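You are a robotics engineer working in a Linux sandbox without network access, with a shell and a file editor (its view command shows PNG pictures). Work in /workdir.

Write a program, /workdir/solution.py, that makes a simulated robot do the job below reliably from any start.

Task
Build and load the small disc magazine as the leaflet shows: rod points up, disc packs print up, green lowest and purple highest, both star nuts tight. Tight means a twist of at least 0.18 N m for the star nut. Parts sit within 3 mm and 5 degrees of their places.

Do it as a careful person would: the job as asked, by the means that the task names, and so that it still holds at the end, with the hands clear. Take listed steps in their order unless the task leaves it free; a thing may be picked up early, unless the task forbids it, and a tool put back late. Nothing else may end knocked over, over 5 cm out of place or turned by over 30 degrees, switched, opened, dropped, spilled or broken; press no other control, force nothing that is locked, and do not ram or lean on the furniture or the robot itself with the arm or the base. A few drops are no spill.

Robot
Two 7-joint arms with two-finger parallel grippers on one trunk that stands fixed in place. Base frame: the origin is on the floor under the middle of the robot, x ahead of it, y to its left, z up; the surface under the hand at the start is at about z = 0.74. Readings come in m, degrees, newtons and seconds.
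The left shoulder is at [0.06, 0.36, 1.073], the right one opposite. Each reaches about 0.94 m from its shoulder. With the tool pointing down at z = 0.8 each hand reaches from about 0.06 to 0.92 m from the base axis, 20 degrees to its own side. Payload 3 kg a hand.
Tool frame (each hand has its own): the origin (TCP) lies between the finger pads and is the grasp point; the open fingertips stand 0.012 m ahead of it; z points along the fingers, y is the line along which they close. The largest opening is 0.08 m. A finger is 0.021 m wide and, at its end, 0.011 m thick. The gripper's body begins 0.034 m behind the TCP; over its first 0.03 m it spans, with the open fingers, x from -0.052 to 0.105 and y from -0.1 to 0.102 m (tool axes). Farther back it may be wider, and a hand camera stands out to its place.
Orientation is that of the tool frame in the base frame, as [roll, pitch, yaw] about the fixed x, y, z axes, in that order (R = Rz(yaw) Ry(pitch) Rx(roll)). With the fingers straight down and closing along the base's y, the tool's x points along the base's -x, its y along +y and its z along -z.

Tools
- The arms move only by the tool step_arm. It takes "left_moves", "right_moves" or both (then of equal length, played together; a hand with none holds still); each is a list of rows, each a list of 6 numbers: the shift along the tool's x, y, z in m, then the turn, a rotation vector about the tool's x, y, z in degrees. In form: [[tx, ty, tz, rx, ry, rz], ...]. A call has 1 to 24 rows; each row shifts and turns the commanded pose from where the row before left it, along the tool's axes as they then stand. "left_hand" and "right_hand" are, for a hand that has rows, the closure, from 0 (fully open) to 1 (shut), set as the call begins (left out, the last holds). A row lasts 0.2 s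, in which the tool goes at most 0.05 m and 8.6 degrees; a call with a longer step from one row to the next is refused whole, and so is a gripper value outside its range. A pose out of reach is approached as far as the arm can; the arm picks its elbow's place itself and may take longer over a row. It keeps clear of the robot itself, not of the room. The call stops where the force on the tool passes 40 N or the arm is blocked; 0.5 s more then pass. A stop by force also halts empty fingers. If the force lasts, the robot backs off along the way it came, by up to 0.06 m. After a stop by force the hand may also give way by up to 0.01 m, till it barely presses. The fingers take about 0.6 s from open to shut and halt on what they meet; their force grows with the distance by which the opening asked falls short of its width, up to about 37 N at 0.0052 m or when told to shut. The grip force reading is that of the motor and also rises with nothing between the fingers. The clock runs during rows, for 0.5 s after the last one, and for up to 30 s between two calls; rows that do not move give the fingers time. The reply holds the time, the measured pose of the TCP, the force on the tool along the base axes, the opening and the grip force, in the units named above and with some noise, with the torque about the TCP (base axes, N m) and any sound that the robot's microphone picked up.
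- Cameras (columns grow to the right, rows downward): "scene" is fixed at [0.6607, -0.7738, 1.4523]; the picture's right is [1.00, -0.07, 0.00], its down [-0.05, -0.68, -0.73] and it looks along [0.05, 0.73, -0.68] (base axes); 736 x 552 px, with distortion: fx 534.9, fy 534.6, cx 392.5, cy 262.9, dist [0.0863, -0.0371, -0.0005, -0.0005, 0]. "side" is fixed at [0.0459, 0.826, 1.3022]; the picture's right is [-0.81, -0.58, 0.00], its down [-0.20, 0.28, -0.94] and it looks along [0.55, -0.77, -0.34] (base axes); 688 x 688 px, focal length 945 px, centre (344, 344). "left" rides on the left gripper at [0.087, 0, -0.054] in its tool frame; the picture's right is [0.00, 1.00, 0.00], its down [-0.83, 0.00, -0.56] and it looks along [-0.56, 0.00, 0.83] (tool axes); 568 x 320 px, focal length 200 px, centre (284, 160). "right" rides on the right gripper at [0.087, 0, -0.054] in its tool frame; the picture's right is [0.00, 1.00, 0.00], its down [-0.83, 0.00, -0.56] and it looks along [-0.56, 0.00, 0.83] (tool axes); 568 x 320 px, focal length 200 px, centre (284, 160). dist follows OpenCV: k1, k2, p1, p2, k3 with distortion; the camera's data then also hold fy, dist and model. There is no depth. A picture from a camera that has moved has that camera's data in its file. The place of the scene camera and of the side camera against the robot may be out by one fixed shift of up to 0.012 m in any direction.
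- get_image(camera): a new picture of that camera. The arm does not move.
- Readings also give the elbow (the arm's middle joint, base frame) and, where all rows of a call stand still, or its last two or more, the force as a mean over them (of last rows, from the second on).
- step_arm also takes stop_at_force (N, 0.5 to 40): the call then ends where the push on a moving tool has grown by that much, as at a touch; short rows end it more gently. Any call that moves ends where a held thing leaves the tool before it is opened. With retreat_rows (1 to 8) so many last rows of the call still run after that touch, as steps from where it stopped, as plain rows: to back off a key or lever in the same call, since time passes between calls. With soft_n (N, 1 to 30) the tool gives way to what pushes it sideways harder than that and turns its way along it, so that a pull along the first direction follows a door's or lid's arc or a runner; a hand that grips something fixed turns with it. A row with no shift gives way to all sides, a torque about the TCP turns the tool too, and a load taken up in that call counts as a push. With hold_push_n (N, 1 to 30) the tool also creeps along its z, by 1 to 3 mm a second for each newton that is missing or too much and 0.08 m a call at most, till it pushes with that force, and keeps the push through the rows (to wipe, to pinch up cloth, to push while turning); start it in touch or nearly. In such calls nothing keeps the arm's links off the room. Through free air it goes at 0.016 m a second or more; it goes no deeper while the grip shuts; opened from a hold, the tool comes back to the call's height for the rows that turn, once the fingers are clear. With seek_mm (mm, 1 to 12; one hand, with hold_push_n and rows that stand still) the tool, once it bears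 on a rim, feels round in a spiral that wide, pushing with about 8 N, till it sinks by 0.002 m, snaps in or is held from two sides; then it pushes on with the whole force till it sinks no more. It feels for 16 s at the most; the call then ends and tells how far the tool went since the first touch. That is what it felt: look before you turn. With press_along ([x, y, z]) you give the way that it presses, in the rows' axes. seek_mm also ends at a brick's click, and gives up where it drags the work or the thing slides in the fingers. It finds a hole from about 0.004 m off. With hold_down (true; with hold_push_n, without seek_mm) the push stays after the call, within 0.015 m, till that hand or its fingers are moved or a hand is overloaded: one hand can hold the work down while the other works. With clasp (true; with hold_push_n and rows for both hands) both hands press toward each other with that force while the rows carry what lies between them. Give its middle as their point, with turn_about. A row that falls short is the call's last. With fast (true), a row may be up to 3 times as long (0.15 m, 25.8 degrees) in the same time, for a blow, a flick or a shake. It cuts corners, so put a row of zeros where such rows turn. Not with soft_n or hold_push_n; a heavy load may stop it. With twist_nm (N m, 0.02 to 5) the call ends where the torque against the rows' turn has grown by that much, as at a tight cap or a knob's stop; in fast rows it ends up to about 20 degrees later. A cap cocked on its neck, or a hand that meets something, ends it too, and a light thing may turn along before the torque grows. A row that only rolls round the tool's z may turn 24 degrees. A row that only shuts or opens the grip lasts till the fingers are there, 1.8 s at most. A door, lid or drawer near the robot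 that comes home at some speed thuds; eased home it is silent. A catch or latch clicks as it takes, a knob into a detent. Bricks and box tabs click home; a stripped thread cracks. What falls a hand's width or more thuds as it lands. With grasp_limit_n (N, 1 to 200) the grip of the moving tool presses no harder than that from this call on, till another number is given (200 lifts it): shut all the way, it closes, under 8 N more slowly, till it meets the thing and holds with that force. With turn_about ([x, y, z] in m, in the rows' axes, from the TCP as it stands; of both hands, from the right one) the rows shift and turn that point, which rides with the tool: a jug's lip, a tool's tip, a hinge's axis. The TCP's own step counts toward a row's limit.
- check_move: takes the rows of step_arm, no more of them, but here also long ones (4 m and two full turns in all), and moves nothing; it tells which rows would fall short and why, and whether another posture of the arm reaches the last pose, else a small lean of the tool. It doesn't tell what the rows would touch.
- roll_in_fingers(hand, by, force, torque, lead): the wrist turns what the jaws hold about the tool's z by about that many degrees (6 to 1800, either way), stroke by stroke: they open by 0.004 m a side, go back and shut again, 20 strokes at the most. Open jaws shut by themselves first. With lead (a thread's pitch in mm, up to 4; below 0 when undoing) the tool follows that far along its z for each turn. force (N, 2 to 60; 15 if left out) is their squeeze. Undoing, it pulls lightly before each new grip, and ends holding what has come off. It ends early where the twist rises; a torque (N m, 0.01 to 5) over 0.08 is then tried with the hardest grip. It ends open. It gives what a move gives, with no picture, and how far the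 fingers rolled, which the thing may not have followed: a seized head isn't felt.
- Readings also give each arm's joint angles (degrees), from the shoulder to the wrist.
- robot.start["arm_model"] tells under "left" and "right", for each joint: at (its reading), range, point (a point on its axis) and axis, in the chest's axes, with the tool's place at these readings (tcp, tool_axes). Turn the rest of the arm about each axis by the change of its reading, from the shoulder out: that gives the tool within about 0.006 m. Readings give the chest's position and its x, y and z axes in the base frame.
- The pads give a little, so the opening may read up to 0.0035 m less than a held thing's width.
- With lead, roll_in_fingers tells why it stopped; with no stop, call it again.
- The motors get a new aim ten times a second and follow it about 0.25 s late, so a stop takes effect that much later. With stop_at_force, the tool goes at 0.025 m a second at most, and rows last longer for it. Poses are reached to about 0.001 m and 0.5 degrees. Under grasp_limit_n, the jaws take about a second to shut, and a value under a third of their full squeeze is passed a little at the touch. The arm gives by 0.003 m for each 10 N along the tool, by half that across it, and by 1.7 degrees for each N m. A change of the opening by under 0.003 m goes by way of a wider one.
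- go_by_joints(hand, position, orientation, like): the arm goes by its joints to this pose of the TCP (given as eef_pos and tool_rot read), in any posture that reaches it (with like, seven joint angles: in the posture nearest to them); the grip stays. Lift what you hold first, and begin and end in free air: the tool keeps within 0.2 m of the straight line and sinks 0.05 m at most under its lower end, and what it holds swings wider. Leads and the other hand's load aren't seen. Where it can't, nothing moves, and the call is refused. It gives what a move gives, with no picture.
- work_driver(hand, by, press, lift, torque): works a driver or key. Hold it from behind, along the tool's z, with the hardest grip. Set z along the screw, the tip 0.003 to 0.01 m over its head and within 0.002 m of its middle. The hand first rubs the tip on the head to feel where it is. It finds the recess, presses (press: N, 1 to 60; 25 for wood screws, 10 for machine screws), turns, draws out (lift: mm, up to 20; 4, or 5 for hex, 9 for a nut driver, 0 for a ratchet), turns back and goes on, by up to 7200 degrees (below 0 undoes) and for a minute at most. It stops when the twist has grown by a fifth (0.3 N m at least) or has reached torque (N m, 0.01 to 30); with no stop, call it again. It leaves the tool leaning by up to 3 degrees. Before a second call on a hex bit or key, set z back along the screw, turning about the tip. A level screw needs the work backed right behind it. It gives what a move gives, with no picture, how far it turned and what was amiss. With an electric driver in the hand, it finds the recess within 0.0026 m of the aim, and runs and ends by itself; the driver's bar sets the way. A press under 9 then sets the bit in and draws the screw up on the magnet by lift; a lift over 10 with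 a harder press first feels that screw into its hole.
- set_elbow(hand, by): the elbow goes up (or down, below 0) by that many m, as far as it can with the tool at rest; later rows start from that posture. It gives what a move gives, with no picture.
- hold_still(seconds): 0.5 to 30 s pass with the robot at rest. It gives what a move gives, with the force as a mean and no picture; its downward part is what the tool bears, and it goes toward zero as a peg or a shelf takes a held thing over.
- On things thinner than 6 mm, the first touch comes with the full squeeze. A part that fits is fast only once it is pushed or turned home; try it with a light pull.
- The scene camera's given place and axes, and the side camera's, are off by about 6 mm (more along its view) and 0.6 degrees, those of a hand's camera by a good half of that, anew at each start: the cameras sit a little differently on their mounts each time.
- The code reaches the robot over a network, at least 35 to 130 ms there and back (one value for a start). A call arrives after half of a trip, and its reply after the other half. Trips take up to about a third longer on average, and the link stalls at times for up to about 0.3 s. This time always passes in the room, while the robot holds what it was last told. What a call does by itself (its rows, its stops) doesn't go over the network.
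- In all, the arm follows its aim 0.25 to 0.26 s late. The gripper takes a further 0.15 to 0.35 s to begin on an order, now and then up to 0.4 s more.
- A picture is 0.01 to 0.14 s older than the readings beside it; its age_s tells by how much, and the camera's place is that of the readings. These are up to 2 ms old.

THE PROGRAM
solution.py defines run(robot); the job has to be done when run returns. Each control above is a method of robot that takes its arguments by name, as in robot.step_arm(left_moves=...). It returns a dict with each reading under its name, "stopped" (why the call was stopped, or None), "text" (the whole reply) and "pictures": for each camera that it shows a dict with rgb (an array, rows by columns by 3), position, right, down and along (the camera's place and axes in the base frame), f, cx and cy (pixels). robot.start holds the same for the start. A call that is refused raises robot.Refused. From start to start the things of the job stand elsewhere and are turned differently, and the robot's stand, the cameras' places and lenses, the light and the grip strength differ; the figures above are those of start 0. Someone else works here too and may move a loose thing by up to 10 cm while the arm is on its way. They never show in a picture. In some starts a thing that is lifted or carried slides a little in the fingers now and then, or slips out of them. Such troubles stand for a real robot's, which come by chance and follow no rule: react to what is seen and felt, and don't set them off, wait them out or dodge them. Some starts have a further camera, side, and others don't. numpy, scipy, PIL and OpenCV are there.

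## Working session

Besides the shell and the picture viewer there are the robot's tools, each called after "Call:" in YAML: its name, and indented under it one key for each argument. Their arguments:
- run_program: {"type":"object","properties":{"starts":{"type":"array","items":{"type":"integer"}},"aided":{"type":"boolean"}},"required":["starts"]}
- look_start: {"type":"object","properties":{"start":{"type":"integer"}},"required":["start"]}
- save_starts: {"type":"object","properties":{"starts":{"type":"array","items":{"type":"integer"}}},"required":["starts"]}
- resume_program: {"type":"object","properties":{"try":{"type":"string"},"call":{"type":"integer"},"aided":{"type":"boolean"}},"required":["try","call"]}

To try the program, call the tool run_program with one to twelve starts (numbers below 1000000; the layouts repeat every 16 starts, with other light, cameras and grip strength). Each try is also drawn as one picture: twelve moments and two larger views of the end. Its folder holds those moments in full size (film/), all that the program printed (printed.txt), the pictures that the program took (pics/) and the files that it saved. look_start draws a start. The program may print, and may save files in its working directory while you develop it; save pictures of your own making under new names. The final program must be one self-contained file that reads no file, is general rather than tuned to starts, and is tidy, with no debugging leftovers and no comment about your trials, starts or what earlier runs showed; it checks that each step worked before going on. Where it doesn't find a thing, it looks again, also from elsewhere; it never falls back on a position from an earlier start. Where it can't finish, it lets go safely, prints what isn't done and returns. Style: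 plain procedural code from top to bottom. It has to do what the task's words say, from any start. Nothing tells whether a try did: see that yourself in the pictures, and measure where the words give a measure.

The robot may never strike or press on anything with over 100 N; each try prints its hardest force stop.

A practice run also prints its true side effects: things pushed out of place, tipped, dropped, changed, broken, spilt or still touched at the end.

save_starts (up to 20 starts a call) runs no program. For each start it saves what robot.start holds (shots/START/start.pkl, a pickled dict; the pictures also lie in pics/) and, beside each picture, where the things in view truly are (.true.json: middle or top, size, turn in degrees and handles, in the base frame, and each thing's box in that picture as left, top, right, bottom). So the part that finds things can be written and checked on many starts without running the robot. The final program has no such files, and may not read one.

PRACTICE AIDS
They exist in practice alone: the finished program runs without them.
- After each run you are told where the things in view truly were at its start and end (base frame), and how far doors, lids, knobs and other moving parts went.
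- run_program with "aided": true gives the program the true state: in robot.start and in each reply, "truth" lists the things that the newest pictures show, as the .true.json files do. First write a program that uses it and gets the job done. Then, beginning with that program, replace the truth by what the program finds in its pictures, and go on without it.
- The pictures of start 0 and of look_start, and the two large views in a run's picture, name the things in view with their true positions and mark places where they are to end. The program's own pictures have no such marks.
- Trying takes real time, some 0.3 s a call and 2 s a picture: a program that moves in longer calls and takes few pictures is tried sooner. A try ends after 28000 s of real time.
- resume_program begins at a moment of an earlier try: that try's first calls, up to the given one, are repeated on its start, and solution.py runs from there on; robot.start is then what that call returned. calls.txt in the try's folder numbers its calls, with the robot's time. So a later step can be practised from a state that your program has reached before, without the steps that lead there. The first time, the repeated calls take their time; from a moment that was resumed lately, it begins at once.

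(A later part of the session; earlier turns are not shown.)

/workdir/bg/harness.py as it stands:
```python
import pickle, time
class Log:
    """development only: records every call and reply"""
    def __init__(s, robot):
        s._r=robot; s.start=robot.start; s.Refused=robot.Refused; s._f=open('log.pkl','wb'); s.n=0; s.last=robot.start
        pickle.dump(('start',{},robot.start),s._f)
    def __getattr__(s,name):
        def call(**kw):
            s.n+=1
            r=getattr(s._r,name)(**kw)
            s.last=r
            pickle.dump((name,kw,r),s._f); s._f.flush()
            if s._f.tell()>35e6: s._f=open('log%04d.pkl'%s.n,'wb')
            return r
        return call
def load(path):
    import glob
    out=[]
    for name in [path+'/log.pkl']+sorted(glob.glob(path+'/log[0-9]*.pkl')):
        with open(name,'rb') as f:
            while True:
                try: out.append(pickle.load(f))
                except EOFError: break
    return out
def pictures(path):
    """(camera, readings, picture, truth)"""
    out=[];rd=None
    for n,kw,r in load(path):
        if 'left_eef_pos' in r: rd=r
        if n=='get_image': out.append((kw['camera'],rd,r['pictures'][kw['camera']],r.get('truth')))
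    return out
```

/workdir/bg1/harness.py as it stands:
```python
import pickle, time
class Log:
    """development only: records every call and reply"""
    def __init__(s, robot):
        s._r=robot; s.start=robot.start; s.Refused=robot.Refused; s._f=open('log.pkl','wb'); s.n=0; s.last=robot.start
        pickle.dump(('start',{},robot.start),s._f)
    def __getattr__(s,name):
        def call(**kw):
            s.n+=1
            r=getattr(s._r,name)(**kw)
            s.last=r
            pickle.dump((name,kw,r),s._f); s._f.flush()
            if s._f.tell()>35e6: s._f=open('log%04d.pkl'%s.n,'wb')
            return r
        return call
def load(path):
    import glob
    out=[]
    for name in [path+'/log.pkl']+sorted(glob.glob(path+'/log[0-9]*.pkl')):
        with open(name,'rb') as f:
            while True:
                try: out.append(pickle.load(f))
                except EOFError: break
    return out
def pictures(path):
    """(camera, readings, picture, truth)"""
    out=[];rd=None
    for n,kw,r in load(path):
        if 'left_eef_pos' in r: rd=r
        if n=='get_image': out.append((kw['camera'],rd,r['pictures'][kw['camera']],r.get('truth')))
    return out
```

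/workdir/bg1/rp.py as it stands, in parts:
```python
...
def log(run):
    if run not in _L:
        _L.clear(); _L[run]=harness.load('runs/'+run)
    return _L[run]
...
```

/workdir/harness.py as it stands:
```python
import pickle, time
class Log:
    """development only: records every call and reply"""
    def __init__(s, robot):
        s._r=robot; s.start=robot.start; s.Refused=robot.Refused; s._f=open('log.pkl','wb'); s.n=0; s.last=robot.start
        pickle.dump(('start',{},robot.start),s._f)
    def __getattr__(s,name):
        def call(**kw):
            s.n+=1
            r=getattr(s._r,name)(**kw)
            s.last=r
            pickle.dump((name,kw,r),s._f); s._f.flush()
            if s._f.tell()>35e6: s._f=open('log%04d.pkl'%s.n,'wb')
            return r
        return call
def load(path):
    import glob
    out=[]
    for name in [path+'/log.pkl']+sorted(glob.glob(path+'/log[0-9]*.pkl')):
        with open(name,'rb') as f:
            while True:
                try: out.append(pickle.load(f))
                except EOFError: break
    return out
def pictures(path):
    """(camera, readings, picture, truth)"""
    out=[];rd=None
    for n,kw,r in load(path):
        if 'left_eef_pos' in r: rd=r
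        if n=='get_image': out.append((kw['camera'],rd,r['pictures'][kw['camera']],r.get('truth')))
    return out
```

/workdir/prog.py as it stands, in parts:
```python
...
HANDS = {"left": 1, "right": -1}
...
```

```bash
cd /workdir; sed -n 30,52p runs/027_start150/dbg.txt | cut -c1-330; cat > x.py <<'E'
from rp import *
def show(run,a,b):
    L=log(run)
    for i in range(a,b+1):
        name,args,r=L[i][:3]
        if 'left_eef_pos' not in r: print(i,name); continue
        hs=[h for h in HANDS if h+'_moves' in args] or [args.get('hand','left')]
        h=hs[0]
        print(i,name,h,len(args.get(h+'_moves',[])),np.round(r[h+'_eef_pos'],3),np.round(r[h+'_tool_rot'],0),np.round(r[h+'_joint angles'],0),r[h+'_contact_force'],r['stopped'],[l for l in r['text'].split('\n') if not l.startswith(('left_','right_','chest','time'))][:3])
show('027_start150',155,163)
print(log('027_start150')[0][2]['arm_model']['right']['range'])
show('027_start140',541,547)
show('027_start145',349,356)
show('027_start143',170,182)
E
python x.py | cut -c1-420
```

```text
[99] DBG slide cylinder 1 4.09 4.09
[102] DBG slide cylinder 0 3.62 3.62
[108] DBG plan cylinder left 2.49 [  0.624   0.116   0.789  -0.     -0.    -70.245] [  0.73   -0.03    0.803   0.     -0.    -65.022] False t 272.8
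[113] DBG measure cylinder [-1.5  4.5] 0.0
[113] The cylinder is not seen where it should be.
[119] The left arm was stopped: stopped in row 13 (left hand): the force on the tool passed its limit at 44 N (the readings are from after the stop) (hand on the other arm); the commanded pose is now the measured one
[137] DBG ends cylinder [np.float64(0.59), np.float64(0.67)]
[137] DBG ends cylinder [np.float64(0.68), np.float64(0.58)]
[137] DBG ends cylinder [np.float64(0.59), np.float64(0.69)]
[137] DBG ends cylinder [np.float64(0.7), np.float64(0.59)]
[137] DBG supports cylinder [0.15 0.67 0.73 0.69 0.75]
[137] DBG search cylinder [0.624 0.116 0.756] 0.75 [0.6517 0.2189 0.7525] [-0.951  0.309  0.   ]
[155] DBG ends cylinder [np.float64(0.78), np.float64(0.69)]
[155] DBG ends cylinder [np.float64(0.78), np.float64(0.67)]
[155] DBG ends cylinder [np.float64(0.68), np.float64(0.78)]
[155] DBG ends cylinder [np.float64(0.77), np.float64(0.66)]
[155] DBG ends cylinder [np.float64(0.78), np.float64(0.66)]
[155] DBG ends cylinder [np.float64(0.77), np.float64(0.66)]
[155] DBG ends cylinder [np.float64(0.35), np.float64(0.52)]
[155] DBG ends cylinder [np.float64(0.22), np.float64(0.19)]
[155] DBG supports cylinder [0.13 0.78 0.83 0.78 0.82 0.78 0.82 0.29 0.27]
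[155] DBG search cylinder [0.652 0.219 0.752] 0.83 [0.6518 0.2189 0.7525] [-0.952  0.307  0.   ]
[155] DBG FOUND cylinder [0.6518 0.2189 0.7525] tilt 90.0 truth [{'centre': [0.644, 0.221, 0.753], 'yaw': -108.0, 'tilt': 90, 'foot_top_z': [0.735, 0.771]}]
155 get_image
156 step_arm left 13 [0.501 0.42  1.051] [-180.    0. -180.] [-128.   30.  124.  138.  -27.   62.   14.] [-0.2, -0.6, -0.4] None ["left joints allow a turn about the tool's z of: [250.0, -120.0]", 'stops so far: 1, the hardest at 44 N']
157 step_arm right 18 [ 0.583 -0.005  0.947] [-150.    1.  -77.] [-117.  -38.  144.   88. -163.  -33.  103.] [0.2, -0.8, 0.1] None ['right hand out of reach, approached as far as the arm can: row 6 (row 6: joint 5, 6 at its end (1 is at the shoulder); short by 0.015 m and 4.0 degrees)', "right joints allow a turn about the tool's z of: [20.0, -310.0]", 'stops so far: 1, the hardest at 44 N']
158 get_image
159 step_arm right 1 [ 0.583 -0.005  0.947] [-150.    1.  -77.] [-117.  -38.  144.   88. -163.  -33.  103.] [0.2, 0.0, -0.7] None ["right joints allow a turn about the tool's z of: [20.0, -310.0]", 'stops so far: 1, the hardest at 44 N']
160 step_arm right 17 [0.585 0.009 0.938] [-149.   -3.  -74.] [-114.  -41.  142.   85. -164.  -33.  103.] [-0.6, -0.9, 0.1] None ['right hand out of reach, approached as far as the arm can: row 2 (row 2: joint 5, 6 at its end (1 is at the shoulder); short by 0.02 m and 5.0 degrees)', "right joints allow a turn about the tool's z of: [20.0, -310.0]", 'stops so far: 1, the hardest at 44 N']
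161 get_image
162 step_arm right 12 [0.585 0.012 0.939] [-149.   -3.  -74.] [-114.  -41.  142.   85. -164.  -32.  103.] [0.5, -0.3, -0.4] None ['right hand out of reach, approached as far as the arm can: row 1 (row 1: joint 5, 6 at its end (1 is at the shoulder); short by 0.019 m and 6.0 degrees)', "right joints allow a turn about the tool's z of: [20.0, -310.0]", 'stops so far: 1, the hardest at 44 N']
163 get_image
[[-164.0, 164.0], [-99.0, 99.0], [-164.0, 164.0], [6.0, 174.0], [-164.0, 164.0], [-33.0, 179.0], [-209.0, 119.0]]
541 get_image
542 step_arm left 3 [0.619 0.24  0.83 ] [-180.   40.   90.] [-118.  -58.  113.  118.   96.   88. -142.] [0.5, 0.6, -0.6] None ["left joints allow a turn about the tool's z of: [70.0, -260.0]"]
543 step_arm left 3 [0.62  0.24  0.829] [-180.   40.   90.] [-118.  -58.  113.  118.   97.   88. -142.] [-0.4, -0.3, 0.3] None ["left joints allow a turn about the tool's z of: [70.0, -260.0]"]
544 step_arm right 15 [0.619 0.125 1.024] [ 140.   -0. -179.] [-102.  -41.  124.   92.   81.   65.   -6.] [-0.9, -0.6, 1.1] None ["right joints allow a turn about the tool's z of: [120.0, -200.0]"]
545 step_arm right 5 [0.62  0.127 0.96 ] [140.   0. 180.] [-104.  -46.  128.   94.   86.   61.  -11.] [0.7, -0.3, 0.4] None ["right joints allow a turn about the tool's z of: [130.0, -200.0]"]
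546 step_arm right 8 [0.62  0.15  0.932] [140.   0. 180.] [-105.  -50.  130.   90.   88.   59.  -10.] [0.0, 0.1, 0.2] None ['right hand out of reach, approached as far as the arm can: row 3 (row 3: the arm would meet the other arm; short by 0.003 m and 0.0 degrees)', "right joints allow a turn about the tool's z of: [120.0, 0.0]"]
547 step_arm right 15 [0.622 0.075 1.025] [ 140.    0. -180.] [-102.  -37.  122.   99.   79.   65.  -11.] [-0.4, 0.3, 0.4] None ["right joints allow a turn about the tool's z of: [130.0, -200.0]"]
349 get_image
350 step_arm left 24 [0.583 0.031 0.827] [162.  11.  21.] [-34.  66.  66. 113. -59.  42. -98.] [0.6, 0.1, -0.2] None ["left joints allow a turn about the tool's z of: [110.0, -280.0]"]
351 step_arm left 24 [ 0.647 -0.234  0.829] [168. -46. -73.] [   1.   98.   80.   65.  -65.   36. -208.] [-0.1, 0.9, -0.8] None ['left hand out of reach, approached as far as the arm can: row 22 (row 22: joint 2, 7 at its end (1 is at the shoulder); short by 0.004 m and 2.0 degrees)', "left joints allow a turn about the tool's z of: [0.0, -360.0]"]
352 step_arm left 2 [ 0.647 -0.234  0.829] [168. -46. -74.] [   1.   98.   80.   65.  -64.   37. -209.] [0.0, 0.7, -0.3] None ["left joints allow a turn about the tool's z of: [0.0, -360.0]"]
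353 get_image
354 step_arm left 4 [ 0.647 -0.234  0.83 ] [168. -46. -74.] [   1.   98.   80.   65.  -65.   36. -209.] [-0.3, -0.6, -0.3] None ['left hand out of reach, approached as far as the arm can: row 1 (row 1: joint 2, 7 at its end (1 is at the shoulder); short by 0.008 m and 5.0 degrees)', "left joints allow a turn about the tool's z of: [0.0, -360.0]"]
355 step_arm left 4 [ 0.647 -0.234  0.83 ] [170. -46. -75.] [   1.   98.   79.   66.  -65.   35. -208.] [0.4, 0.8, -0.2] None ['left hand out of reach, approached as far as the arm can: row 1 (row 1: joint 2, 7 at its end (1 is at the shoulder); short by 0.006 m and 4.0 degrees)', "left joints allow a turn about the tool's z of: [0.0, -360.0]"]
356 step_arm left 4 [ 0.646 -0.234  0.83 ] [170. -46. -76.] [   0.   98.   79.   66.  -66.   35. -209.] [-0.3, 0.5, -0.3] None ['left hand out of reach, approached as far as the arm can: row 1 (row 1: joint 2, 7 at its end (1 is at the shoulder); short by 0.005 m and 4.0 degrees)', "left joints allow a turn about the tool's z of: [0.0, -360.0]"]
170 get_image
171 step_arm right 8 [ 0.629 -0.296  1.021] [124.   8. 168.] [-10.   7.   4. 126.  70.  60. -44.] [0.2, 0.0, -0.5] None ["right joints allow a turn about the tool's z of: [160.0, -160.0]"]
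172 step_arm right 7 [ 0.629 -0.296  0.905] [124.   8. 168.] [-10.  20.   5. 125.  77.  54. -57.] [0.1, 0.2, -0.4] None ["right joints allow a turn about the tool's z of: [170.0, -150.0]"]
173 step_arm right 8 [ 0.65  -0.233  0.864] [124.   9. 168.] [ -6.  28.   9. 120.  84.  48. -61.] [-0.5, -0.5, -0.2] None ["right joints allow a turn about the tool's z of: [180.0, -150.0]"]
174 step_arm right 3 [ 0.65  -0.232  0.864] [124.   9. 168.] [ -6.  28.   9. 120.  84.  48. -61.] [-0.4, -0.4, 0.0] None ["right joints allow a turn about the tool's z of: [180.0, -150.0]"]
175 step_arm right 9 [ 0.66  -0.202  0.84 ] [124.   8. 168.] [ -4.  33.  10. 116.  86.  46. -61.] [-0.7, -2.2, 0.7] None ["right joints allow a turn about the tool's z of: [180.0, -140.0]"]
176 step_arm right 3 [ 0.66  -0.201  0.841] [124.   8. 168.] [ -4.  32.  10. 116.  86.  46. -61.] [-1.0, -0.6, 0.4] None ["right joints allow a turn about the tool's z of: [180.0, -140.0]"]
177 step_arm right 1 [ 0.66  -0.201  0.841] [124.   8. 168.] [ -4.  32.  10. 116.  86.  46. -61.] [0.6, -0.7, -0.1] None ["right joints allow a turn about the tool's z of: [180.0, -140.0]"]
178 step_arm right 1 [ 0.66  -0.201  0.841] [124.   8. 168.] [ -4.  32.  10. 116.  86.  45. -61.] [-0.2, -0.3, 0.5] None ["right joints allow a turn about the tool's z of: [180.0, -140.0]"]
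179 step_arm right 15 [ 0.63  -0.294  0.907] [124.   8. 168.] [-10.  20.   5. 125.  77.  55. -57.] [0.2, -1.0, 0.4] None ["right joints allow a turn about the tool's z of: [170.0, -150.0]"]
180 step_arm right 3 [ 0.63  -0.295  0.927] [124.   8. 168.] [-10.  17.   5. 126.  75.  55. -55.] [-0.3, 0.2, 0.3] None ["right joints allow a turn about the tool's z of: [170.0, -150.0]"]
181 step_arm right 2 [ 0.63  -0.295  0.93 ] [124.   8. 168.] [-10.  17.   5. 126.  75.  56. -54.] [0.8, -0.5, 0.0] None ["right joints allow a turn about the tool's z of: [170.0, -150.0]"]
182 step_arm right 8 [ 0.5  -0.42  1.05] [180.   0. 180.] [-13. -17.   5. 140.   2.  56.  -9.] [0.9, -0.2, -0.4] None ["right joints allow a turn about the tool's z of: [130.0, -210.0]"]
```

```bash
cd /workdir; cat > x.py <<'E'
from rp import *
def show(run,a,b):
    L=log(run)
    for i in range(a,b+1):
        name,args,r=L[i][:3]
        if 'left_eef_pos' not in r or name=='get_image': continue
        hs=[h for h in HANDS if h+'_moves' in args] or [args.get('hand','left')]
        for h in hs:
          print(i,name[:4],h,len(args.get(h+'_moves',[])),np.round(r[h+'_eef_pos'],3),np.round(r[h+'_tool_rot'],0),np.round(r[h+'_joint angles'],0),r['stopped'],[l[:150] for l in r['text'].split('\n') if not l.startswith(('left_','right_','chest','time','stops')) and 'allow a turn' not in l][:3])
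if __name__=='__main__':
  show('027_start150',102,156)
E
cp x.py shw.py; python x.py | cut -c1-330; sed -n '/^def survey/,/^def calibrate/p' p4.py; sed -n '/^def hints/,$p' p4.py
```

```text
103 step right 22 [0.614 0.112 0.778] [-149.    7.  -52.] [-132.  -67.  154.   60. -126.  -32.   57.] stopped in row 16 (right hand): the force on the tool changed by as much as was asked; the commanded pose now lies on the row's line, as far along as the tool got ["stopped in row 16 (right hand): the force on the tool changed b
104 step right 1 [0.614 0.112 0.778] [-149.    7.  -52.] [-132.  -67.  154.   60. -126.  -32.   57.] None []
105 step right 3 [0.614 0.111 0.799] [-149.    7.  -52.] [-133.  -65.  157.   60. -132.  -33.   61.] None []
106 step right 7 [0.613 0.11  0.834] [-149.    7.  -52.] [-135.  -60.  163.   60. -144.  -33.   69.] None ['right hand out of reach, approached as far as the arm can: row 2 (row 2: joint 3, 6 at its end (1 is at the shoulder); short by 0.01 m and 0.0 degrees']
107 step right 3 [0.612 0.109 0.842] [-149.    7.  -52.] [-135.  -59.  164.   62. -144.  -33.   68.] None ['right hand out of reach, approached as far as the arm can: row 2 (row 2: joint 3, 6 at its end (1 is at the shoulder); short by 0.005 m and 0.0 degree']
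108 step right 5 [0.612 0.108 0.854] [-148.    6.  -53.] [-134.  -57.  162.   63. -144.  -33.   68.] None ['right hand out of reach, approached as far as the arm can: row 1 (row 1: joint 3, 6 at its end (1 is at the shoulder); short by 0.01 m and 0.0 degrees']
109 step right 3 [0.61  0.107 0.864] [-148.    6.  -52.] [-134.  -56.  162.   65. -143.  -33.   68.] None ['right hand out of reach, approached as far as the arm can: row 2 (row 2: joint 3, 6 at its end (1 is at the shoulder); short by 0.004 m and 0.0 degree']
110 step right 4 [0.61  0.106 0.876] [-148.    6.  -52.] [-134.  -54.  161.   65. -143.  -34.   68.] None ['right hand out of reach, approached as far as the arm can: row 1 (row 1: joint 3, 6 at its end (1 is at the shoulder); short by 0.01 m and 0.0 degrees']
111 step right 20 [0.595 0.035 0.898] [-154.   13.  -68.] [-137.  -43.  163.   82. -144.  -33.   78.] None ['right hand out of reach, approached as far as the arm can: row 3 (row 3: joint 3, 6 at its end (1 is at the shoulder); short by 0.008 m and 2.0 degree']
112 step left 11 [0.625 0.12  0.932] [-179.    2.  109.] [-32.  37.  60. 111. -37.  54. -25.] None []
114 step right 3 [0.597 0.027 0.901] [-154.   15.  -68.] [-140.  -42.  165.   83. -142.  -32.   75.] None ['right hand out of reach, approached as far as the arm can: row 2 (row 2: joint 3, 6 at its end (1 is at the shoulder); short by 0.005 m and 0.0 degree']
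115 step right 3 [0.596 0.026 0.908] [-154.   15.  -69.] [-139.  -41.  164.   84. -142.  -32.   76.] None ['right hand out of reach, approached as far as the arm can: row 1 (row 1: joint 3, 6 at its end (1 is at the shoulder); short by 0.007 m and 0.0 degree']
116 step right 3 [0.595 0.025 0.917] [-154.   15.  -69.] [-140.  -39.  166.   84. -145.  -32.   78.] None ['right hand out of reach, approached as far as the arm can: row 2 (row 2: joint 3, 6 at its end (1 is at the shoulder); short by 0.007 m and 0.0 degree']
117 step right 2 [0.594 0.024 0.921] [-154.   14.  -69.] [-139.  -39.  164.   84. -146.  -33.   79.] None ['right hand out of reach, approached as far as the arm can: row 1 (row 1: joint 3, 6 at its end (1 is at the shoulder); short by 0.006 m and 0.0 degree']
118 step right 18 [0.585 0.012 0.93 ] [-154.   14.  -72.] [-138.  -36.  164.   88. -149.  -32.   84.] None ['right hand out of reach, approached as far as the arm can: row 1 (row 1: joint 3, 6 at its end (1 is at the shoulder); short by 0.007 m and 2.0 degree']
119 step left 16 [0.624 0.125 0.913] [-176.    1. -160.] [-18.  28.  43. 115. -25.  43.  59.] stopped in row 13 (left hand): the force on the tool passed its limit at 44 N (the readings are from after the stop) (hand on the other arm); the commanded pose is now the measured one ['stopped in row 13 (left hand): the force on the t
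120 step right 17 [ 0.592 -0.019  0.937] [-157.   18.  -80.] [-141.  -34.  163.   91. -144.  -33.   84.] None ['right hand out of reach, approached as far as the arm can: row 1 (row 1: joint 3, 6 at its end (1 is at the shoulder); short by 0.007 m and 2.0 degree']
121 step left 5 [0.624 0.115 0.921] [ 180.    0. -143.] [-13.  28.  39. 112. -23.  49.  75.] None []
123 step right 16 [ 0.587 -0.03   0.94 ] [-158.   19.  -82.] [-141.  -32.  162.   93. -143.  -33.   85.] None ['right hand out of reach, approached as far as the arm can: row 1 (row 1: joint 3, 6 at its end (1 is at the shoulder); short by 0.014 m and 4.0 degree']
124 step left 13 [0.573 0.139 0.93 ] [180.  20. 157.] [-31.  15.  51. 137. -35.  16.  26.] None []
126 step right 16 [ 0.584 -0.04   0.942] [-159.   19.  -85.] [-142.  -31.  163.   95. -145.  -33.   88.] None ['right hand out of reach, approached as far as the arm can: row 1 (row 1: joint 3, 6 at its end (1 is at the shoulder); short by 0.016 m and 4.0 degree']
127 step left 7 [0.625 0.114 0.909] [-180.   -0.  142.] [-23.  35.  50. 110. -34.  52.   7.] None []
129 step right 15 [ 0.582 -0.048  0.944] [-160.   19.  -87.] [-141.  -30.  162.   96. -145.  -33.   89.] None ['right hand out of reach, approached as far as the arm can: row 1 (row 1: joint 3, 6 at its end (1 is at the shoulder); short by 0.016 m and 4.0 degree']
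130 step left 12 [0.624 0.116 0.91 ] [-180.   -0.   66.] [-32.  43.  62. 110. -46.  57. -62.] None []
132 step right 15 [ 0.578 -0.059  0.948] [-161.   20.  -90.] [-143.  -28.  164.   98. -147.  -33.   92.] None ['right hand out of reach, approached as far as the arm can: row 1 (row 1: joint 3, 6 at its end (1 is at the shoulder); short by 0.018 m and 4.0 degree']
133 step left 15 [0.573 0.127 0.921] [180. -20. -13.] [ -50.   39.   75.  131.  -74.   38. -118.] None []
135 step right 15 [ 0.575 -0.067  0.949] [-161.   20.  -91.] [-143.  -27.  162.  100. -146.  -33.   92.] None ['right hand out of reach, approached as far as the arm can: row 1 (row 1: joint 3, 6 at its end (1 is at the shoulder); short by 0.016 m and 4.0 degree']
136 step left 15 [0.525 0.117 0.98 ] [180.  -0.  67.] [-54.  28.  86. 128. -35.  56. -61.] None []
138 step right 15 [ 0.572 -0.073  0.95 ] [-162.   20.  -93.] [-142.  -27.  161.  100. -146.  -33.   94.] None ['right hand out of reach, approached as far as the arm can: row 1 (row 1: joint 3, 6 at its end (1 is at the shoulder); short by 0.017 m and 5.0 degree']
139 step left 23 [0.651 0.216 0.918] [ 180.    0. -134.] [-23.  27.  39. 113. -22.  48.  75.] None []
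141 step right 14 [ 0.568 -0.09   0.953] [-164.   21.  -97.] [-144.  -25.  162.  103. -148.  -33.   97.] None ['right hand out of reach, approached as far as the arm can: row 1 (row 1: joint 3, 6 at its end (1 is at the shoulder); short by 0.009 m and 2.0 degree']
142 step left 12 [0.6   0.234 0.93 ] [-180.   20.  167.] [-42.  14.  51. 138. -33.  16.  24.] None []
144 step right 14 [ 0.566 -0.096  0.955] [-164.   20.  -98.] [-144.  -24.  161.  103. -148.  -33.   98.] None ['right hand out of reach, approached as far as the arm can: row 1 (row 1: joint 3, 6 at its end (1 is at the shoulder); short by 0.018 m and 5.0 degree']
145 step left 7 [0.65  0.218 0.912] [180.   0. 152.] [-33.  32.  50. 113. -32.  50.   6.] None []
147 step right 14 [ 0.563 -0.108  0.956] [-165.   21. -102.] [-147.  -23.  164.  105. -151.  -32.  102.] None ['right hand out of reach, approached as far as the arm can: row 1 (row 1: joint 3, 6 at its end (1 is at the shoulder); short by 0.013 m and 3.0 degree']
148 step left 12 [0.652 0.219 0.908] [-180.    0.   76.] [-42.  41.  61. 111. -44.  56. -62.] None []
150 step right 13 [ 0.561 -0.113  0.958] [-166.   21. -103.] [-147.  -22.  164.  106. -150.  -33.  102.] None ['right hand out of reach, approached as far as the arm can: row 1 (row 1: joint 3, 6 at its end (1 is at the shoulder); short by 0.02 m and 5.0 degrees']
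151 step left 15 [0.602 0.223 0.919] [180. -20.  -3.] [ -60.   37.   74.  132.  -73.   36. -119.] None []
153 step right 13 [ 0.559 -0.117  0.959] [-166.   21. -104.] [-146.  -22.  162.  106. -151.  -33.  103.] None ['right hand out of reach, approached as far as the arm can: row 1 (row 1: joint 3, 6 at its end (1 is at the shoulder); short by 0.02 m and 5.0 degrees']
154 step left 15 [0.552 0.217 0.98 ] [180.   0.  77.] [-70.  26.  90. 131. -33.  54. -63.] None []
156 step left 13 [0.501 0.42  1.051] [-180.    0. -180.] [-128.   30.  124.  138.  -27.   62.   14.] None []
def survey(x=0.64, pitch=2):
    stops = (("left", 0.40), ("left", 0.12), ("right", -0.44), ("right", -0.16))
    return [look_from(hand, upright(x, y, 1.03) @ turn("y", pitch) @ DOWN) for hand, y in stops]


def views_around(hand, place):
    """Close views of a place from all sides."""
    views = []
    for yaw, pitch, z in ((60, 0, 0.92), (0, -20, 0.93), (-15, 0, 0.91), (-90, 0, 0.91), (-170, 20, 0.92), (-90, 0, 0.98)):
        tool = upright(*place[:2], z, bearing(hand, place) + HANDS[hand] * yaw) @ turn("y", pitch) @ DOWN
        views.append(look_from(hand, shifted(tool, (*-tool[:2, 2] * (z - TABLE - 0.03) - (0.1 * (z > 0.95), 0), 0))))
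    return views


def calibrate(hand, base, views):
def hints(name, views):
    """Places where a new survey shows the part's colour and the first one did not, likeliest first."""
    colour, new = "grey" if kind_of(name) == "rod" else SEARCH[kind_of(name)][0], 0
    for view, first in zip(views, state["first survey"]):
        for other, frame in state["things"].items():
            for x, y, half_x, half_y, radius, foot, top, _ in SHAPES[kind_of(other)]:
                paint(view["clear"], view, carried(frame, [(*point + (x, y), z) for point in rim(half_x, half_y, radius)[0] for z in (foot, top)]), 3)
        before = colour_maps(first, 0.005)
        new += colour_maps(view, 0.005)[colour] * cv2.erode(sum(before.values()) - before[colour], np.ones((3, 3)))
    new, places = cv2.GaussianBlur(new * (state["inside"] > 0), (0, 0), 8), []
    while new.max() > 0.005 and len(places) < 3:
        places.append(np.array([MAP_X.flat[new.argmax()], MAP_Y.flat[new.argmax()], TABLE]))
        print("DBG hint", places[-1].round(3), new.max().round(3))
        new[np.hypot(MAP_X - places[-1][0], MAP_Y - places[-1][1]) < 0.08] = 0
    return places


def search(name):
    """Finds a part that has slipped or has been moved: near its last place, else anywhere on the table."""
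    kind, last = kind_of(name), state["missing"][name]
    if name == "block":
        find([name], survey())
        return state["things"][name] @ turn("z", 180 * (state["things"][name][:2, 0] @ last[:2, 0] < 0))
    places, surveyed, guesses = [(last @ middle_of(kind))[:3, 3]], False, []
    for _ in range(9):
        place = places.pop(0)
        hand = max(HANDS, key=lambda hand: spare_reach(hand, upright(*place) @ DOWN))
        support, frame = likeliest(name, hand, views_around(hand, place), place, guesses)
        middle, guesses = (frame @ middle_of(kind))[:3, 3], []
        print("DBG search", name, place.round(3), round(support, 2), middle.round(4), frame[:3, 2].round(3))
        if support > 0.6 and norm((middle - place)[:2]) < 0.04:
            return frame
        if support > 0.45 and norm((middle - place)[:2]) >= 0.04:
            places, guesses = [middle] + places, [frame]
        if not places and not surveyed:
            places = hints(name, survey()) + [state["things"][thing][:3, 3] for thing in ("base", "block")]
            surveyed = True
        if not places:
            break
    raise Stuck("The %s is not found." % name)
```

```bash
cd /workdir; grep -l "check_move\|go_by_joints" runs/*/calls.txt *.py | head; cat dev.py; cat devlib.py | head -60; cat dev_solution.py; cat modes.json
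```

```text
runs/004_start0/calls.txt
"""development driver: logging, injected drops, experiments"""
import sys,os,json,pickle,time,traceback
os.environ['OMP_NUM_THREADS']='1'
import numpy as np
from harness import Log
np.set_printoptions(suppress=True,linewidth=200)
NAME={'cylinder':'lift cylinder','plate':'lift plate','green':'fine disc pack','red':'medium disc pack','purple':'coarse disc pack','ring':'ring plate','nut':'star nut','block':'rod block','rod':'guide rod'}
class Dropper(Log):
    def __init__(s,robot,P,seed,chance,wild,kinds):
        Log.__init__(s,robot);s.P=P;s.rng=np.random.default_rng(seed);s.chance=chance;s.wild=wild;s.kinds=kinds;s.seen=None;s.count=None;s.done=set();s.truth=None
    def get_image(s,**kw):
        r=Log.__getattr__(s,'get_image')(**kw)
        if r.get('truth'):s.truth=r['truth']
        return r
    def step_arm(s,**kw):
        P=s.P;raw=Log.__getattr__(s,'step_arm');held=P.state['held']
        if held is not s.seen:
            s.seen=held;s.count=None
            if held and held['name'] not in s.done and P.kind_of(held['name']) in s.kinds:
                s.done.add(held['name'])
                if s.rng.random()<s.chance:s.count=int(s.rng.integers(3,30))
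        key=held and held['hand']+'_moves'
        if held and s.count is not None and key in kw and held['hand']+'_hand' not in kw:
            rows=kw[key];h=held['hand']
            if 'stop_at_force' in kw:s.count=1
            if s.count>len(rows):s.count-=len(rows)
            else:
                raw(**dict(kw,**{key:rows[:s.count]}));rest=rows[s.count:];s.count=None;wild=s.rng.random()<s.wild and 'stop_at_force' not in kw and P.kind_of(held['name'])!='rod'
                if wild:
                    up=P.tool_of(h)[2,:3];raw(**{key:[[*(up*.02).tolist(),0,0,0]]*int(s.rng.integers(3,5))})
                    a=float(s.rng.choice([-1,1])*s.rng.uniform(3,7));raw(**{key:[[0,0,0,0,a,0]]*7})
                more=[] if wild or 'stop_at_force' in kw else rest[:4];P.print('DBG DROP at',(P.tool_of(h)@held['frame'])[:3,3].round(3),(P.tool_of(h)@held['frame'])[:2,2].round(2),len(more))
                raw(**{key:more or [[0.]*6],h+'_hand':max(0.,1-(held['width']+.004)/.08)});raw(**{key:[[0.]*6]*2})
                r=raw(**{key:[[0.]*6],h+'_hand':1.});P.print('DBG INJECT',held['name'],'wild' if wild else '',r[h+'_eef_pos'],r[h+'_width'])
                return r
        return raw(**kw)
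def truth_of(robot,name,near=None):
    T=[t for t in robot.truth or [] if t['name']==NAME[name.split()[0]]]
    if near is not None and T:T=[min(T,key=lambda t:np.linalg.norm(np.array(t['centre'])-near))]
    return [{k:t[k] for k in t if k in('centre','tilt','yaw','foot_top_z')} for t in T]
def main(robot):
    import importlib,cv2,prog as P
    importlib.reload(P);cv2.setNumThreads(1)
    start=int(os.getcwd().split('start')[-1]) if 'start' in os.getcwd() else 0
    modes=json.load(open('/workdir/modes.json'));mode=modes.get(str(start),modes['default'])
    robot=Dropper(robot,P,start,mode.get('chance',0),mode.get('wild',0),mode.get('kinds',list(NAME)));t0=time.time();f=open('dbg.txt','w')
    def p(*a):
        print('[%d]'%robot.n,*a,file=f,flush=True)
        if not str(a[0]).startswith('DBG'):print(str(a[0])[:150],*a[1:])
    P.print=p
    def snap(tag):
        pickle.dump({k:v for k,v in P.state.items() if k not in('robot','reading')},open('%s_%d.pkl'%(tag,robot.n),'wb'))
    search0,around0,step0=P.search,P.views_around,P.do_step
    def search(name):
        F=search0(name);m=(F@P.middle_of(P.kind_of(name)))[:3,3]
        p('DBG FOUND',name,m.round(4),'tilt',round(float(np.degrees(np.arccos(np.clip(F[2,2],-1,1)))),1),'truth',truth_of(robot,name,m));return F
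    def around(hand,place):
        v=around0(hand,place)
        if P.state['missing']:snap('views')
        return v
    def step(k):
        snap('step');return step0(k)
    P.search,P.views_around,P.do_step=search,around,step
    try:
        if 'exp' in mode:importlib.import_module(mode['exp']).go(P,robot,mode,p)
        else:P.run(robot)
    except Exception:
        p('ERROR',traceback.format_exc()[-900:])
    p('DBG real time',round(time.time()-t0),'cwd',os.getcwd())
import numpy as np, pickle, time
from scipy.spatial.transform import Rotation as Rot
np.set_printoptions(suppress=True, linewidth=200)
class Dev:
    def __init__(s, robot):
        s.robot=robot; s.r=robot.start; s.shots=[]
    def pose(s,h):
        return np.array(s.r[h+'_eef_pos']), Rot.from_euler('xyz', s.r[h+'_tool_rot'], degrees=True)
    def rows(s,h,p,R,step=.045,turn=8,start=None):
        p0,R0=start or s.pose(h)
        dv=(R0.inv()*R).as_rotvec()
        n=int(max(1,np.ceil(np.linalg.norm(p-p0)/step),np.ceil(np.degrees(np.linalg.norm(dv))/turn)))
        rows=[];Rc=R0
        for i in range(n):
            rows.append([float(x) for x in list(Rc.inv().apply((np.array(p)-p0)/n))+list(np.degrees(dv/n))]);Rc=Rc*Rot.from_rotvec(dv/n)
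        return rows
    def rep(s,h,p,R,tag=''):
        p1,R1=s.pose(h)
        print(tag,h,np.round(p1,4),'err',np.round((p1-p)*1000,1),np.round(np.degrees((R.inv()*R1).as_rotvec()),2),s.r['stopped'],'t',s.r['time'],'F',s.r[h+'_contact_force'],'w',s.r[h+'_width'],s.r[h+'_grasp_force'])
    def go(s,h,p,R,step=.045,turn=8,pad=0,tag='go',**kw):
        p=np.array(p,float)
        for _ in range(3):
            rows=s.rows(h,p,R,step,turn)+[[0]*6]*pad
            s.r=s.robot.step_arm(**{h+'_moves':rows[:24]},**kw)
            if len(rows)<=24+pad or s.r['stopped']:break
        s.rep(h,p,R,tag)
    def shot(s,h):
        r=s.robot.get_image(camera=h)
        s.shots.append((h,{k:v for k,v in s.r.items() if k!='pictures'},r['pictures'][h],r.get('truth')))
        pickle.dump(s.shots,open('shots.pkl','wb'))
        return r
def down(yaw,pitch=0):
    return Rot.from_euler('z',yaw,degrees=True)*Rot.from_euler('xyz',[180,0,180],degrees=True)*Rot.from_euler('y',pitch,degrees=True)
def settle(D,h,p,R,tol=.0003,n=4):
    p=np.array(p,float)
    for i in range(n):
        p0,R0=D.pose(h);e=p-p0;er=(R0.inv()*R).as_rotvec()
        if np.hypot(*e[:2])<tol and abs(e[2])<.0015 and np.linalg.norm(er)<.006:break
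        g=1 if i==0 else .7
        D.r=D.robot.step_arm(**{h+'_moves':[[float(x) for x in list(R0.inv().apply(e)*g)+list(np.degrees(er)*g)],[0]*6,[0]*6]})
    D.rep(h,p,R,'settle%d'%i)
def grip(D,h,w,**kw):
    D.r=D.robot.step_arm(**{h+'_moves':[[0]*6],h+'_hand':float(1-w/.08)},**kw)
    print('grip',w,D.r[h+'_width'],D.r[h+'_grasp_force'],D.r[h+'_contact_force'],D.r['time'],D.r['stopped'])
def truth(D,name):
    for t in D.r['truth']:
        if t['name']==name:print('   T',name,t['centre'],t['yaw'],t['tilt'],t.get('foot_top_z'))
def lower(D,h,z,f=6,step=.005):
    p,R=D.pose(h);q=p.copy();q[2]=z
    D.r=D.robot.step_arm(**{h+'_moves':D.rows(h,q,R,step)[:24]},stop_at_force=f);D.rep(h,q,R,'lower')
    ex=[l for l in D.r['text'].split('\n') if not l.startswith(('left','right','chest','time'))]
    if ex:print('   ',ex)
def up(D,h,z):
    p,R=D.pose(h);p[2]=z;D.go(h,p,R,step=.03,tag='up')
import sys; sys.path.insert(0,'/workdir')
def run(robot):
    import dev
    dev.main(robot)
{"default": {}, "140": {"exp": "exp5", "chance": 1, "kinds": ["rod"], "tilt": 0}, "141": {"exp": "exp5", "chance": 1, "kinds": ["rod"], "tilt": 0}, "142": {"exp": "exp5", "chance": 1, "kinds": ["rod"], "tilt": 0}, "143": {"exp": "exp5", "chance": 1, "kinds": ["rod"], "tilt": 0}, "144": {"exp": "exp5", "chance": 1, "kinds": ["rod"], "tilt": 0}, "145": {"exp": "exp5", "chance": 1, "kinds": ["rod"], "tilt": 0}, "146": {"chance": 0.35, "kinds": ["cylinder", "plate", "green", "red", "purple", "ring", "nut"]}, "147": {"chance": 0.35, "kinds": ["cylinder", "plate", "green", "red", "purple", "ring", "nut"]}, "148": {"chance": 0.35, "kinds": ["cylinder", "plate", "green", "red", "purple", "ring", "nut"]}, "149": {"chance": 0.35, "kinds": ["cylinder", "plate", "green", "red", "purple", "ring", "nut"]}, "150":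 {"chance": 0.35, "kinds": ["cylinder", "plate", "green", "red", "purple", "ring", "nut"]}, "151": {"chance": 0.35, "kinds": ["cylinder", "plate", "green", "red", "purple", "ring", "nut"]}}
```

```bash
cd /workdir; cat > x.py <<'E'
from rp import *
import collections,re,sys,glob,os,pickle
rows=[];short=collections.Counter()
runs=[os.path.basename(r) for r in sorted(glob.glob('runs/02[3-7]_*'))]
for run in runs:
    try: L=log(run)
    except Exception as e: print(run,e); continue
    n=0;mx=0;odd=0
    for i,(name,args,r) in enumerate(x[:3] for x in L):
        if 'left_eef_pos' not in r or name!='step_arm': continue
        for h in HANDS:
            if h+'_moves' in args:
                s='out of reach' in r['text']
                why=re.findall(r'\(row \d+: ([^;]*); short by ([\d.]+) m',r['text'])
                rows.append((run,i,h,r[h+'_eef_pos'],r[h+'_tool_rot'],r[h+'_joint angles'],r[h+'_elbow'],why))
                if why: short[(run,why[0][0].split(' (')[0])]+=1
    am=L[0][2]['arm_model']
pickle.dump((rows,am,L[0][2]['chest position']),open('v/joints.pkl','wb'))
print(len(rows)); 
for k,v in short.items(): print(k,v)
print(am['left'])
E
python x.py | cut -c1-1500
```

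```text
023_start80 [Errno 2] No such file or directory: 'runs/023_start80/log.pkl'
023_start83 [Errno 2] No such file or directory: 'runs/023_start83/log.pkl'
023_start88 [Errno 2] No such file or directory: 'runs/023_start88/log.pkl'
024_start108 [Errno 2] No such file or directory: 'runs/024_start108/log.pkl'
024_start109 [Errno 2] No such file or directory: 'runs/024_start109/log.pkl'
024_start110 [Errno 2] No such file or directory: 'runs/024_start110/log.pkl'
024_start111 [Errno 2] No such file or directory: 'runs/024_start111/log.pkl'
025_start112 [Errno 2] No such file or directory: 'runs/025_start112/log.pkl'
025_start113 [Errno 2] No such file or directory: 'runs/025_start113/log.pkl'
025_start114 [Errno 2] No such file or directory: 'runs/025_start114/log.pkl'
025_start115 [Errno 2] No such file or directory: 'runs/025_start115/log.pkl'
025_start116 [Errno 2] No such file or directory: 'runs/025_start116/log.pkl'
025_start117 [Errno 2] No such file or directory: 'runs/025_start117/log.pkl'
025_start118 [Errno 2] No such file or directory: 'runs/025_start118/log.pkl'
025_start119 [Errno 2] No such file or directory: 'runs/025_start119/log.pkl'
025_start120 [Errno 2] No such file or directory: 'runs/025_start120/log.pkl'
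025_start121 [Errno 2] No such file or directory: 'runs/025_start121/log.pkl'
025_start122 [Errno 2] No such file or directory: 'runs/025_start122/log.pkl'
025_start123 [Errno 2] No such file or directory: 'runs/025_start123/log.pkl'
9501
('026_start131', 'joint 1 at its end') 6
('026_start135', 'joint 1 at its end') 4
('027_start140', 'the arm would meet the other arm') 1
('027_start145', 'joint 2, 7 at its end') 4
('027_start150', 'joint 3, 6 at its end') 25
('027_start150', 'joint 5, 6 at its end') 16
('027_start150', 'joint 5, 6, 7 at its end') 41
('027_start150', 'joint 5, 7 at its end') 1
{'at': [25.43, -2.4, 5.16, 112.07, 0.23, 70.3, 30.48], 'range': [[-164.0, 164.0], [-99.0, 99.0], [-164.0, 164.0], [6.0, 174.0], [-164.0, 164.0], [-33.0, 179.0], [-209.0, 119.0]], 'point': [[0.06, 0.36, 0.0], [0.06, 0.36, 0.0], [0.0481, 0.3657, 0.3157], [0.119, 0.3237, 0.3192], [0.4543, 0.1258, 0.2675], [0.4543, 0.1258, 0.2675], [0.5301, 0.0811, 0.1605]], 'axis': [[0.0, 0.0, -1.0], [0.4294, 0.9031, 0.0], [0.0378, -0.018, -0.9991], [0.5088, 0.8609, 0.0038], [-0.8112, 0.478, 0.3368], [0.5076, 0.8616, 0.0], [-0.0002, 0.0001, 1.0]], 'slides': [False, False, False, False, False, False, False], 'tcp': [0.5302, 0.0811, 0.0605], 'tool_axes': [[-1.0, 0.0005, -0.0002], [0.0005, 1.0, -0.0001], [0.0002, -0.0001, -1.0]]}
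```

```bash
cd /workdir; grep -n "check_move\|go_by_joints" runs/004_start0/calls.txt | head -5 | cut -c1-300; grep -n -i -A4 "check" runs/004_start0/printed.txt | head -40 | cut -c1-600; grep -n "check_move\|go_by_joints" runs/004_start0/solution.py | cut -c1-250; cat > x.py <<'E'
import pickle,numpy as np
np.set_printoptions(suppress=True,linewidth=200,precision=1)
rows,am,ch=pickle.load(open('v/joints.pkl','rb'))
import collections
by=collections.defaultdict(list)
for r in rows: by[r[0],r[2]].append(r[5])
for k,v in by.items():
    v=np.array(v); print(k,v.min(0),v.max(0))
E
python x.py
```

```text
21:21 24.6 s check_move
22:22 24.6 s check_move
23:23 24.7 s check_move
24:24 24.7 s check_move
19:    print(robot.check_move(right_moves=D.rows(h,np.array([.92,-.36,.76]),down(0),1,90))['text'])
20:    print(robot.check_move(right_moves=D.rows(h,np.array([.85,-.36,.76]),down(0),1,90)))
21:    print(robot.check_move(right_moves=D.rows(h,np.array([.65,-.3,.95]),down(179),1,40))['text'])
22:    print(robot.check_move(right_moves=D.rows(h,np.array([.65,-.3,.95]),down(-110),1,40))['text'])
('023_start82', 'right') [   4.   -16.8  -12.7   44.6  -40.7   28.7 -143.9] [ 32.8  63.5  32.3 139.8   2.1  74.6  60. ]
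('023_start82', 'left') [ -29.2  -17.8   -7.1   79.   -46.3   22.2 -137.6] [ 20.4  46.2  38.9 139.8   7.3  63.3  61.5]
('023_start85', 'right') [-137.9  -49.7   -8.2   44.7  -59.    10.4 -179. ] [ 30.2  63.8 143.7 144.2  75.2  74.6  67.7]
('023_start85', 'left') [ -61.4  -25.7   -8.3   62.9  -45.9   22.5 -137.8] [ 27.4  75.7  63.6 139.7  30.1  69.3  61.2]
('023_start87', 'left') [-115.8  -17.2   -9.7   41.9  -64.1   15.5 -144.1] [ 33.3  81.8 115.1 140.    6.9  78.8 115.2]
('023_start87', 'right') [ -44.5  -19.9   -5.6   47.   -46.5   20.3 -136.8] [ 16.   79.   46.9 140.1  54.5  78.6  61.4]
('023_start91', 'left') [-128.5  -16.8   -7.8   56.7  -54.2   24.4 -138.6] [ 25.7  71.8 124.9 139.7   6.6  73.2  62.1]
('023_start91', 'right') [ -55.4  -23.3   -7.9   60.5  -47.    12.4 -139.1] [ 29.   66.4  59.4 140.   34.2  74.6  65. ]
('023_start93', 'left') [-130.9  -70.3   -6.8   58.2  -50.     8.6 -180.9] [ 26.5  56.1 146.9 150.3 122.2  95.6  68.2]
('023_start93', 'right') [ -17.4  -17.    -8.5   72.7  -52.1   24.3 -137.3] [ 33.   59.5  41.2 140.4  70.2  63.2  62. ]
('026_start128', 'left') [-150.1  -78.8  -10.7   44.3  -50.2   13.8 -191.1] [ 29.2  61.2 146.5 140.1  92.   78.4  64.2]
('026_start128', 'right') [-122.1  -77.2   -7.6   42.7  -86.8   13.6 -184.8] [ 35.   68.2 146.8 140.1  78.6  81.3  94.5]
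('026_start129', 'right') [ -44.2  -17.4  -11.5   40.6  -53.6   21.2 -158.2] [ 36.6  71.3  44.8 140.7   3.4  83.1  65.7]
('026_start129', 'left') [-157.5  -78.8   -8.9   38.   -70.9   14.3 -209.1] [ 26.8  80.6 137.6 139.8  88.5  90.9  73.3]
('026_start130', 'right') [ -55.   -19.8  -10.8   45.5  -43.2    7.4 -146.8] [ 31.7  71.1  60.3 141.9  13.7  74.3  61.8]
('026_start130', 'left') [ -67.   -21.7   -5.7   42.   -62.8   12.5 -167. ] [ 23.   79.2  55.5 139.9  16.2  76.4  68.3]
('026_start131', 'right') [ -22.8  -21.4  -40.9   42.1  -49.8   15.7 -160.9] [ 44.4  67.1  42.7 140.2  71.7  79.7  64.5]
('026_start131', 'left') [-164.   -86.7   -6.7   40.5  -51.4   12.  -208.6] [ 26.5  67.4 147.  141.   95.5  93.1  63.3]
('026_start132', 'right') [-129.1  -19.8  -11.4   36.9  -75.1   13.2 -143.4] [ 31.8  83.  125.4 140.2  48.2  77.5  75.7]
('026_start132', 'left') [-139.9  -78.3   -5.3   48.5  -67.6   10.7 -188.8] [ 19.5  60.3 145.3 146.8  81.8  86.   71.3]
('026_start133', 'right') [ -43.7  -19.6  -11.7   42.1  -45.5   27.5 -155.6] [ 32.1  69.8  42.1 139.9  56.6  82.3  63.6]
('026_start133', 'left') [-131.3  -21.9   -6.9   40.5  -72.9   15.6 -154.9] [ 20.6  71.7 127.3 140.1  17.   84.   74.2]
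('026_start134', 'right') [ -38.2  -20.5  -34.9   60.2  -46.5   18.2 -149.9] [ 40.5  58.9  42.7 140.3  70.7  68.2  61.3]
('026_start134', 'left') [-145.3  -71.9   -6.9   53.3  -53.9   18.1 -195.1] [ 26.7  68.3 146.  140.2  88.6  81.6  65.5]
('026_start135', 'left') [-145.4  -74.6  -15.5   40.8  -57.3   17.  -189.9] [ 36.8  67.9 139.8 140.1  64.3  79.1  65.8]
('026_start135', 'right') [-163.7  -85.9   -6.5   38.7  -76.5   19.3 -206.9] [ 22.1  83.7 147.  139.8  97.4  92.3  77.9]
('026_start136', 'right') [ -65.8  -26.7   -8.6   40.9  -73.3   20.9 -145.7] [ 28.4  83.9  76.9 139.9  55.8  81.9 101.4]
('026_start136', 'left') [ -45.4  -18.3  -16.3   41.8  -45.8   18.5 -159.6] [ 44.5  68.1  37.2 140.1  73.1  80.2  61.5]
('026_start137', 'right') [-131.1  -75.5   -8.7   47.2  -64.     9.3 -202.5] [ 34.8  65.1 147.1 147.   88.7  83.4  70.2]
('026_start137', 'left') [-136.5  -63.9  -10.    43.7  -68.2   13.8 -150.1] [ 33.8  73.1 143.5 139.7  42.5  75.3  95.3]
('026_start138', 'right') [ -36.7  -17.4  -10.8   39.3  -44.3   23.2 -156.9] [ 28.9  69.5  39.8 140.5  51.8  83.1  63.4]
('026_start138', 'left') [-138.4  -52.8   -7.8   37.7  -80.     9.9 -180.5] [ 24.   78.1 149.5 148.2  69.7  82.5  79.4]
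('026_start139', 'right') [ -11.   -17.2   -9.4   61.2  -46.1   26.  -140.1] [ 29.2  64.6  37.9 140.2   1.5  68.8  61.4]
('026_start139', 'left') [ -43.8  -16.9   -6.3   41.9  -52.8   12.8 -145.6] [ 23.   65.1  44.7 139.9   7.8  75.9  63.6]
('027_start140', 'left') [-137.6  -81.7  -12.    37.8  -52.3   26.  -204.2] [ 30.4  83.2 140.5 139.7  99.5  87.7  64.1]
('027_start140', 'right') [-136.3  -52.5   -8.2   39.   -63.7    9.  -185.7] [ 27.7  83.  146.9 149.9  88.5  75.4  68.3]
('027_start141', 'left') [ -44.3  -20.3  -26.4   36.4  -50.    10.4 -172.1] [ 35.3  87.2  43.4 147.7  22.7  85.2  62. ]
('027_start141', 'right') [ -55.   -23.4   -7.8   42.   -61.9   23.8 -142.6] [ 23.   73.1  55.2 140.1  18.8  79.1  68.1]
('027_start142', 'right') [ -20.3  -16.9  -11.5   42.8  -43.5   26.1 -141.3] [ 37.4  68.1  34.9 139.8  85.8  75.5  60.1]
('027_start142', 'left') [-147.8  -76.6  -17.7   53.8  -65.9   -6.2 -191. ] [ 30.3  69.6 140.6 139.9  99.6 103.9  80.5]
('027_start143', 'right') [ -15.3  -16.7   -9.4   43.5  -43.7   29.3 -142.4] [ 30.6  64.6  35.2 140.   86.1  75.5  61.5]
('027_start143', 'left') [ -31.1  -17.8   -5.9   42.6  -53.9   15.8 -139.1] [ 21.8  80.8  57.3 139.7   8.3  86.2  62. ]
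('027_start144', 'left') [-145.5  -81.7   -6.7   39.6  -52.3    7.1 -189.7] [ 26.1  61.5 143.7 157.5  89.9  90.1  65.5]
('027_start144', 'right') [ -38.1  -18.7   -7.6   59.8  -55.9   23.2 -137.7] [ 25.7  65.3  47.5 140.2  31.4  69.3  64.9]
('027_start145', 'right') [  -8.9  -23.6  -45.7   42.1  -40.6   32.  -148. ] [ 55.8  70.   31.5 141.   86.6  77.3  60.4]
('027_start145', 'left') [-127.6  -18.7   -4.6   38.4  -74.8    9.7 -209.1] [ 24.6  98.5 124.3 149.2   9.9  69.4  75.8]
('027_start146', 'right') [ -16.3  -17.1  -12.7   44.   -40.9   22.1 -143.9] [ 36.7  68.9  32.3 140.3   8.8  81.   59.8]
('027_start146', 'left') [-124.6  -21.4   -7.1   67.7  -76.9   13.9 -137.5] [ 24.1  68.7 121.9 142.5  15.8  70.8  77.3]
('027_start147', 'right') [ -22.7  -17.1   -9.9   41.   -46.3    8.3 -152.1] [ 24.4  81.4  38.2 154.5   5.4  74.9  61.5]
('027_start147', 'left') [ -26.2  -17.6   -6.6   56.   -48.5   26.9 -139.4] [ 26.5  66.9  40.4 139.9   6.1  80.5  61.9]
('027_start148', 'right') [ -58.5  -24.7   -8.6   41.   -61.8   15.1 -149.1] [ 30.3  76.4  62.  140.6  21.3  76.1  68.8]
('027_start148', 'left') [ -59.6  -25.6   -6.6   37.9  -49.5   22.  -146.8] [ 19.8  85.9  53.9 140.1  22.3  76.   63.5]
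('027_start149', 'right') [-122.1  -17.2   -6.8   42.4  -89.8    3.3 -141. ] [ 39.5  79.4 120.1 143.3   4.6  80.8  80. ]
('027_start149', 'left') [-131.7  -68.8   -6.    53.9  -75.5   17.2 -136.8] [ 20.   71.9 143.5 140.4  61.9  77.8  75.6]
('027_start150', 'right') [-146.9  -88.3   -8.8   55.  -164.8  -33.7 -209.1] [ 24.   55.4 165.6 140.3  21.6  67.3 103.3]
('027_start150', 'left') [-128.   -27.8   -6.9   57.3  -74.    15.5 -139. ] [ 27.   58.1 124.4 139.9  25.5  69.7  74.9]
('027_start151', 'left') [ -10.1  -17.7  -17.5   43.7  -40.7   33.4 -146.1] [ 36.5  63.9  32.3 140.2   5.1  74.6  60.3]
('027_start151', 'right') [-155.   -76.7   -7.9   45.3  -44.     8.4 -205.6] [ 22.5  72.7 141.3 152.7  81.3  80.7  60.5]
```

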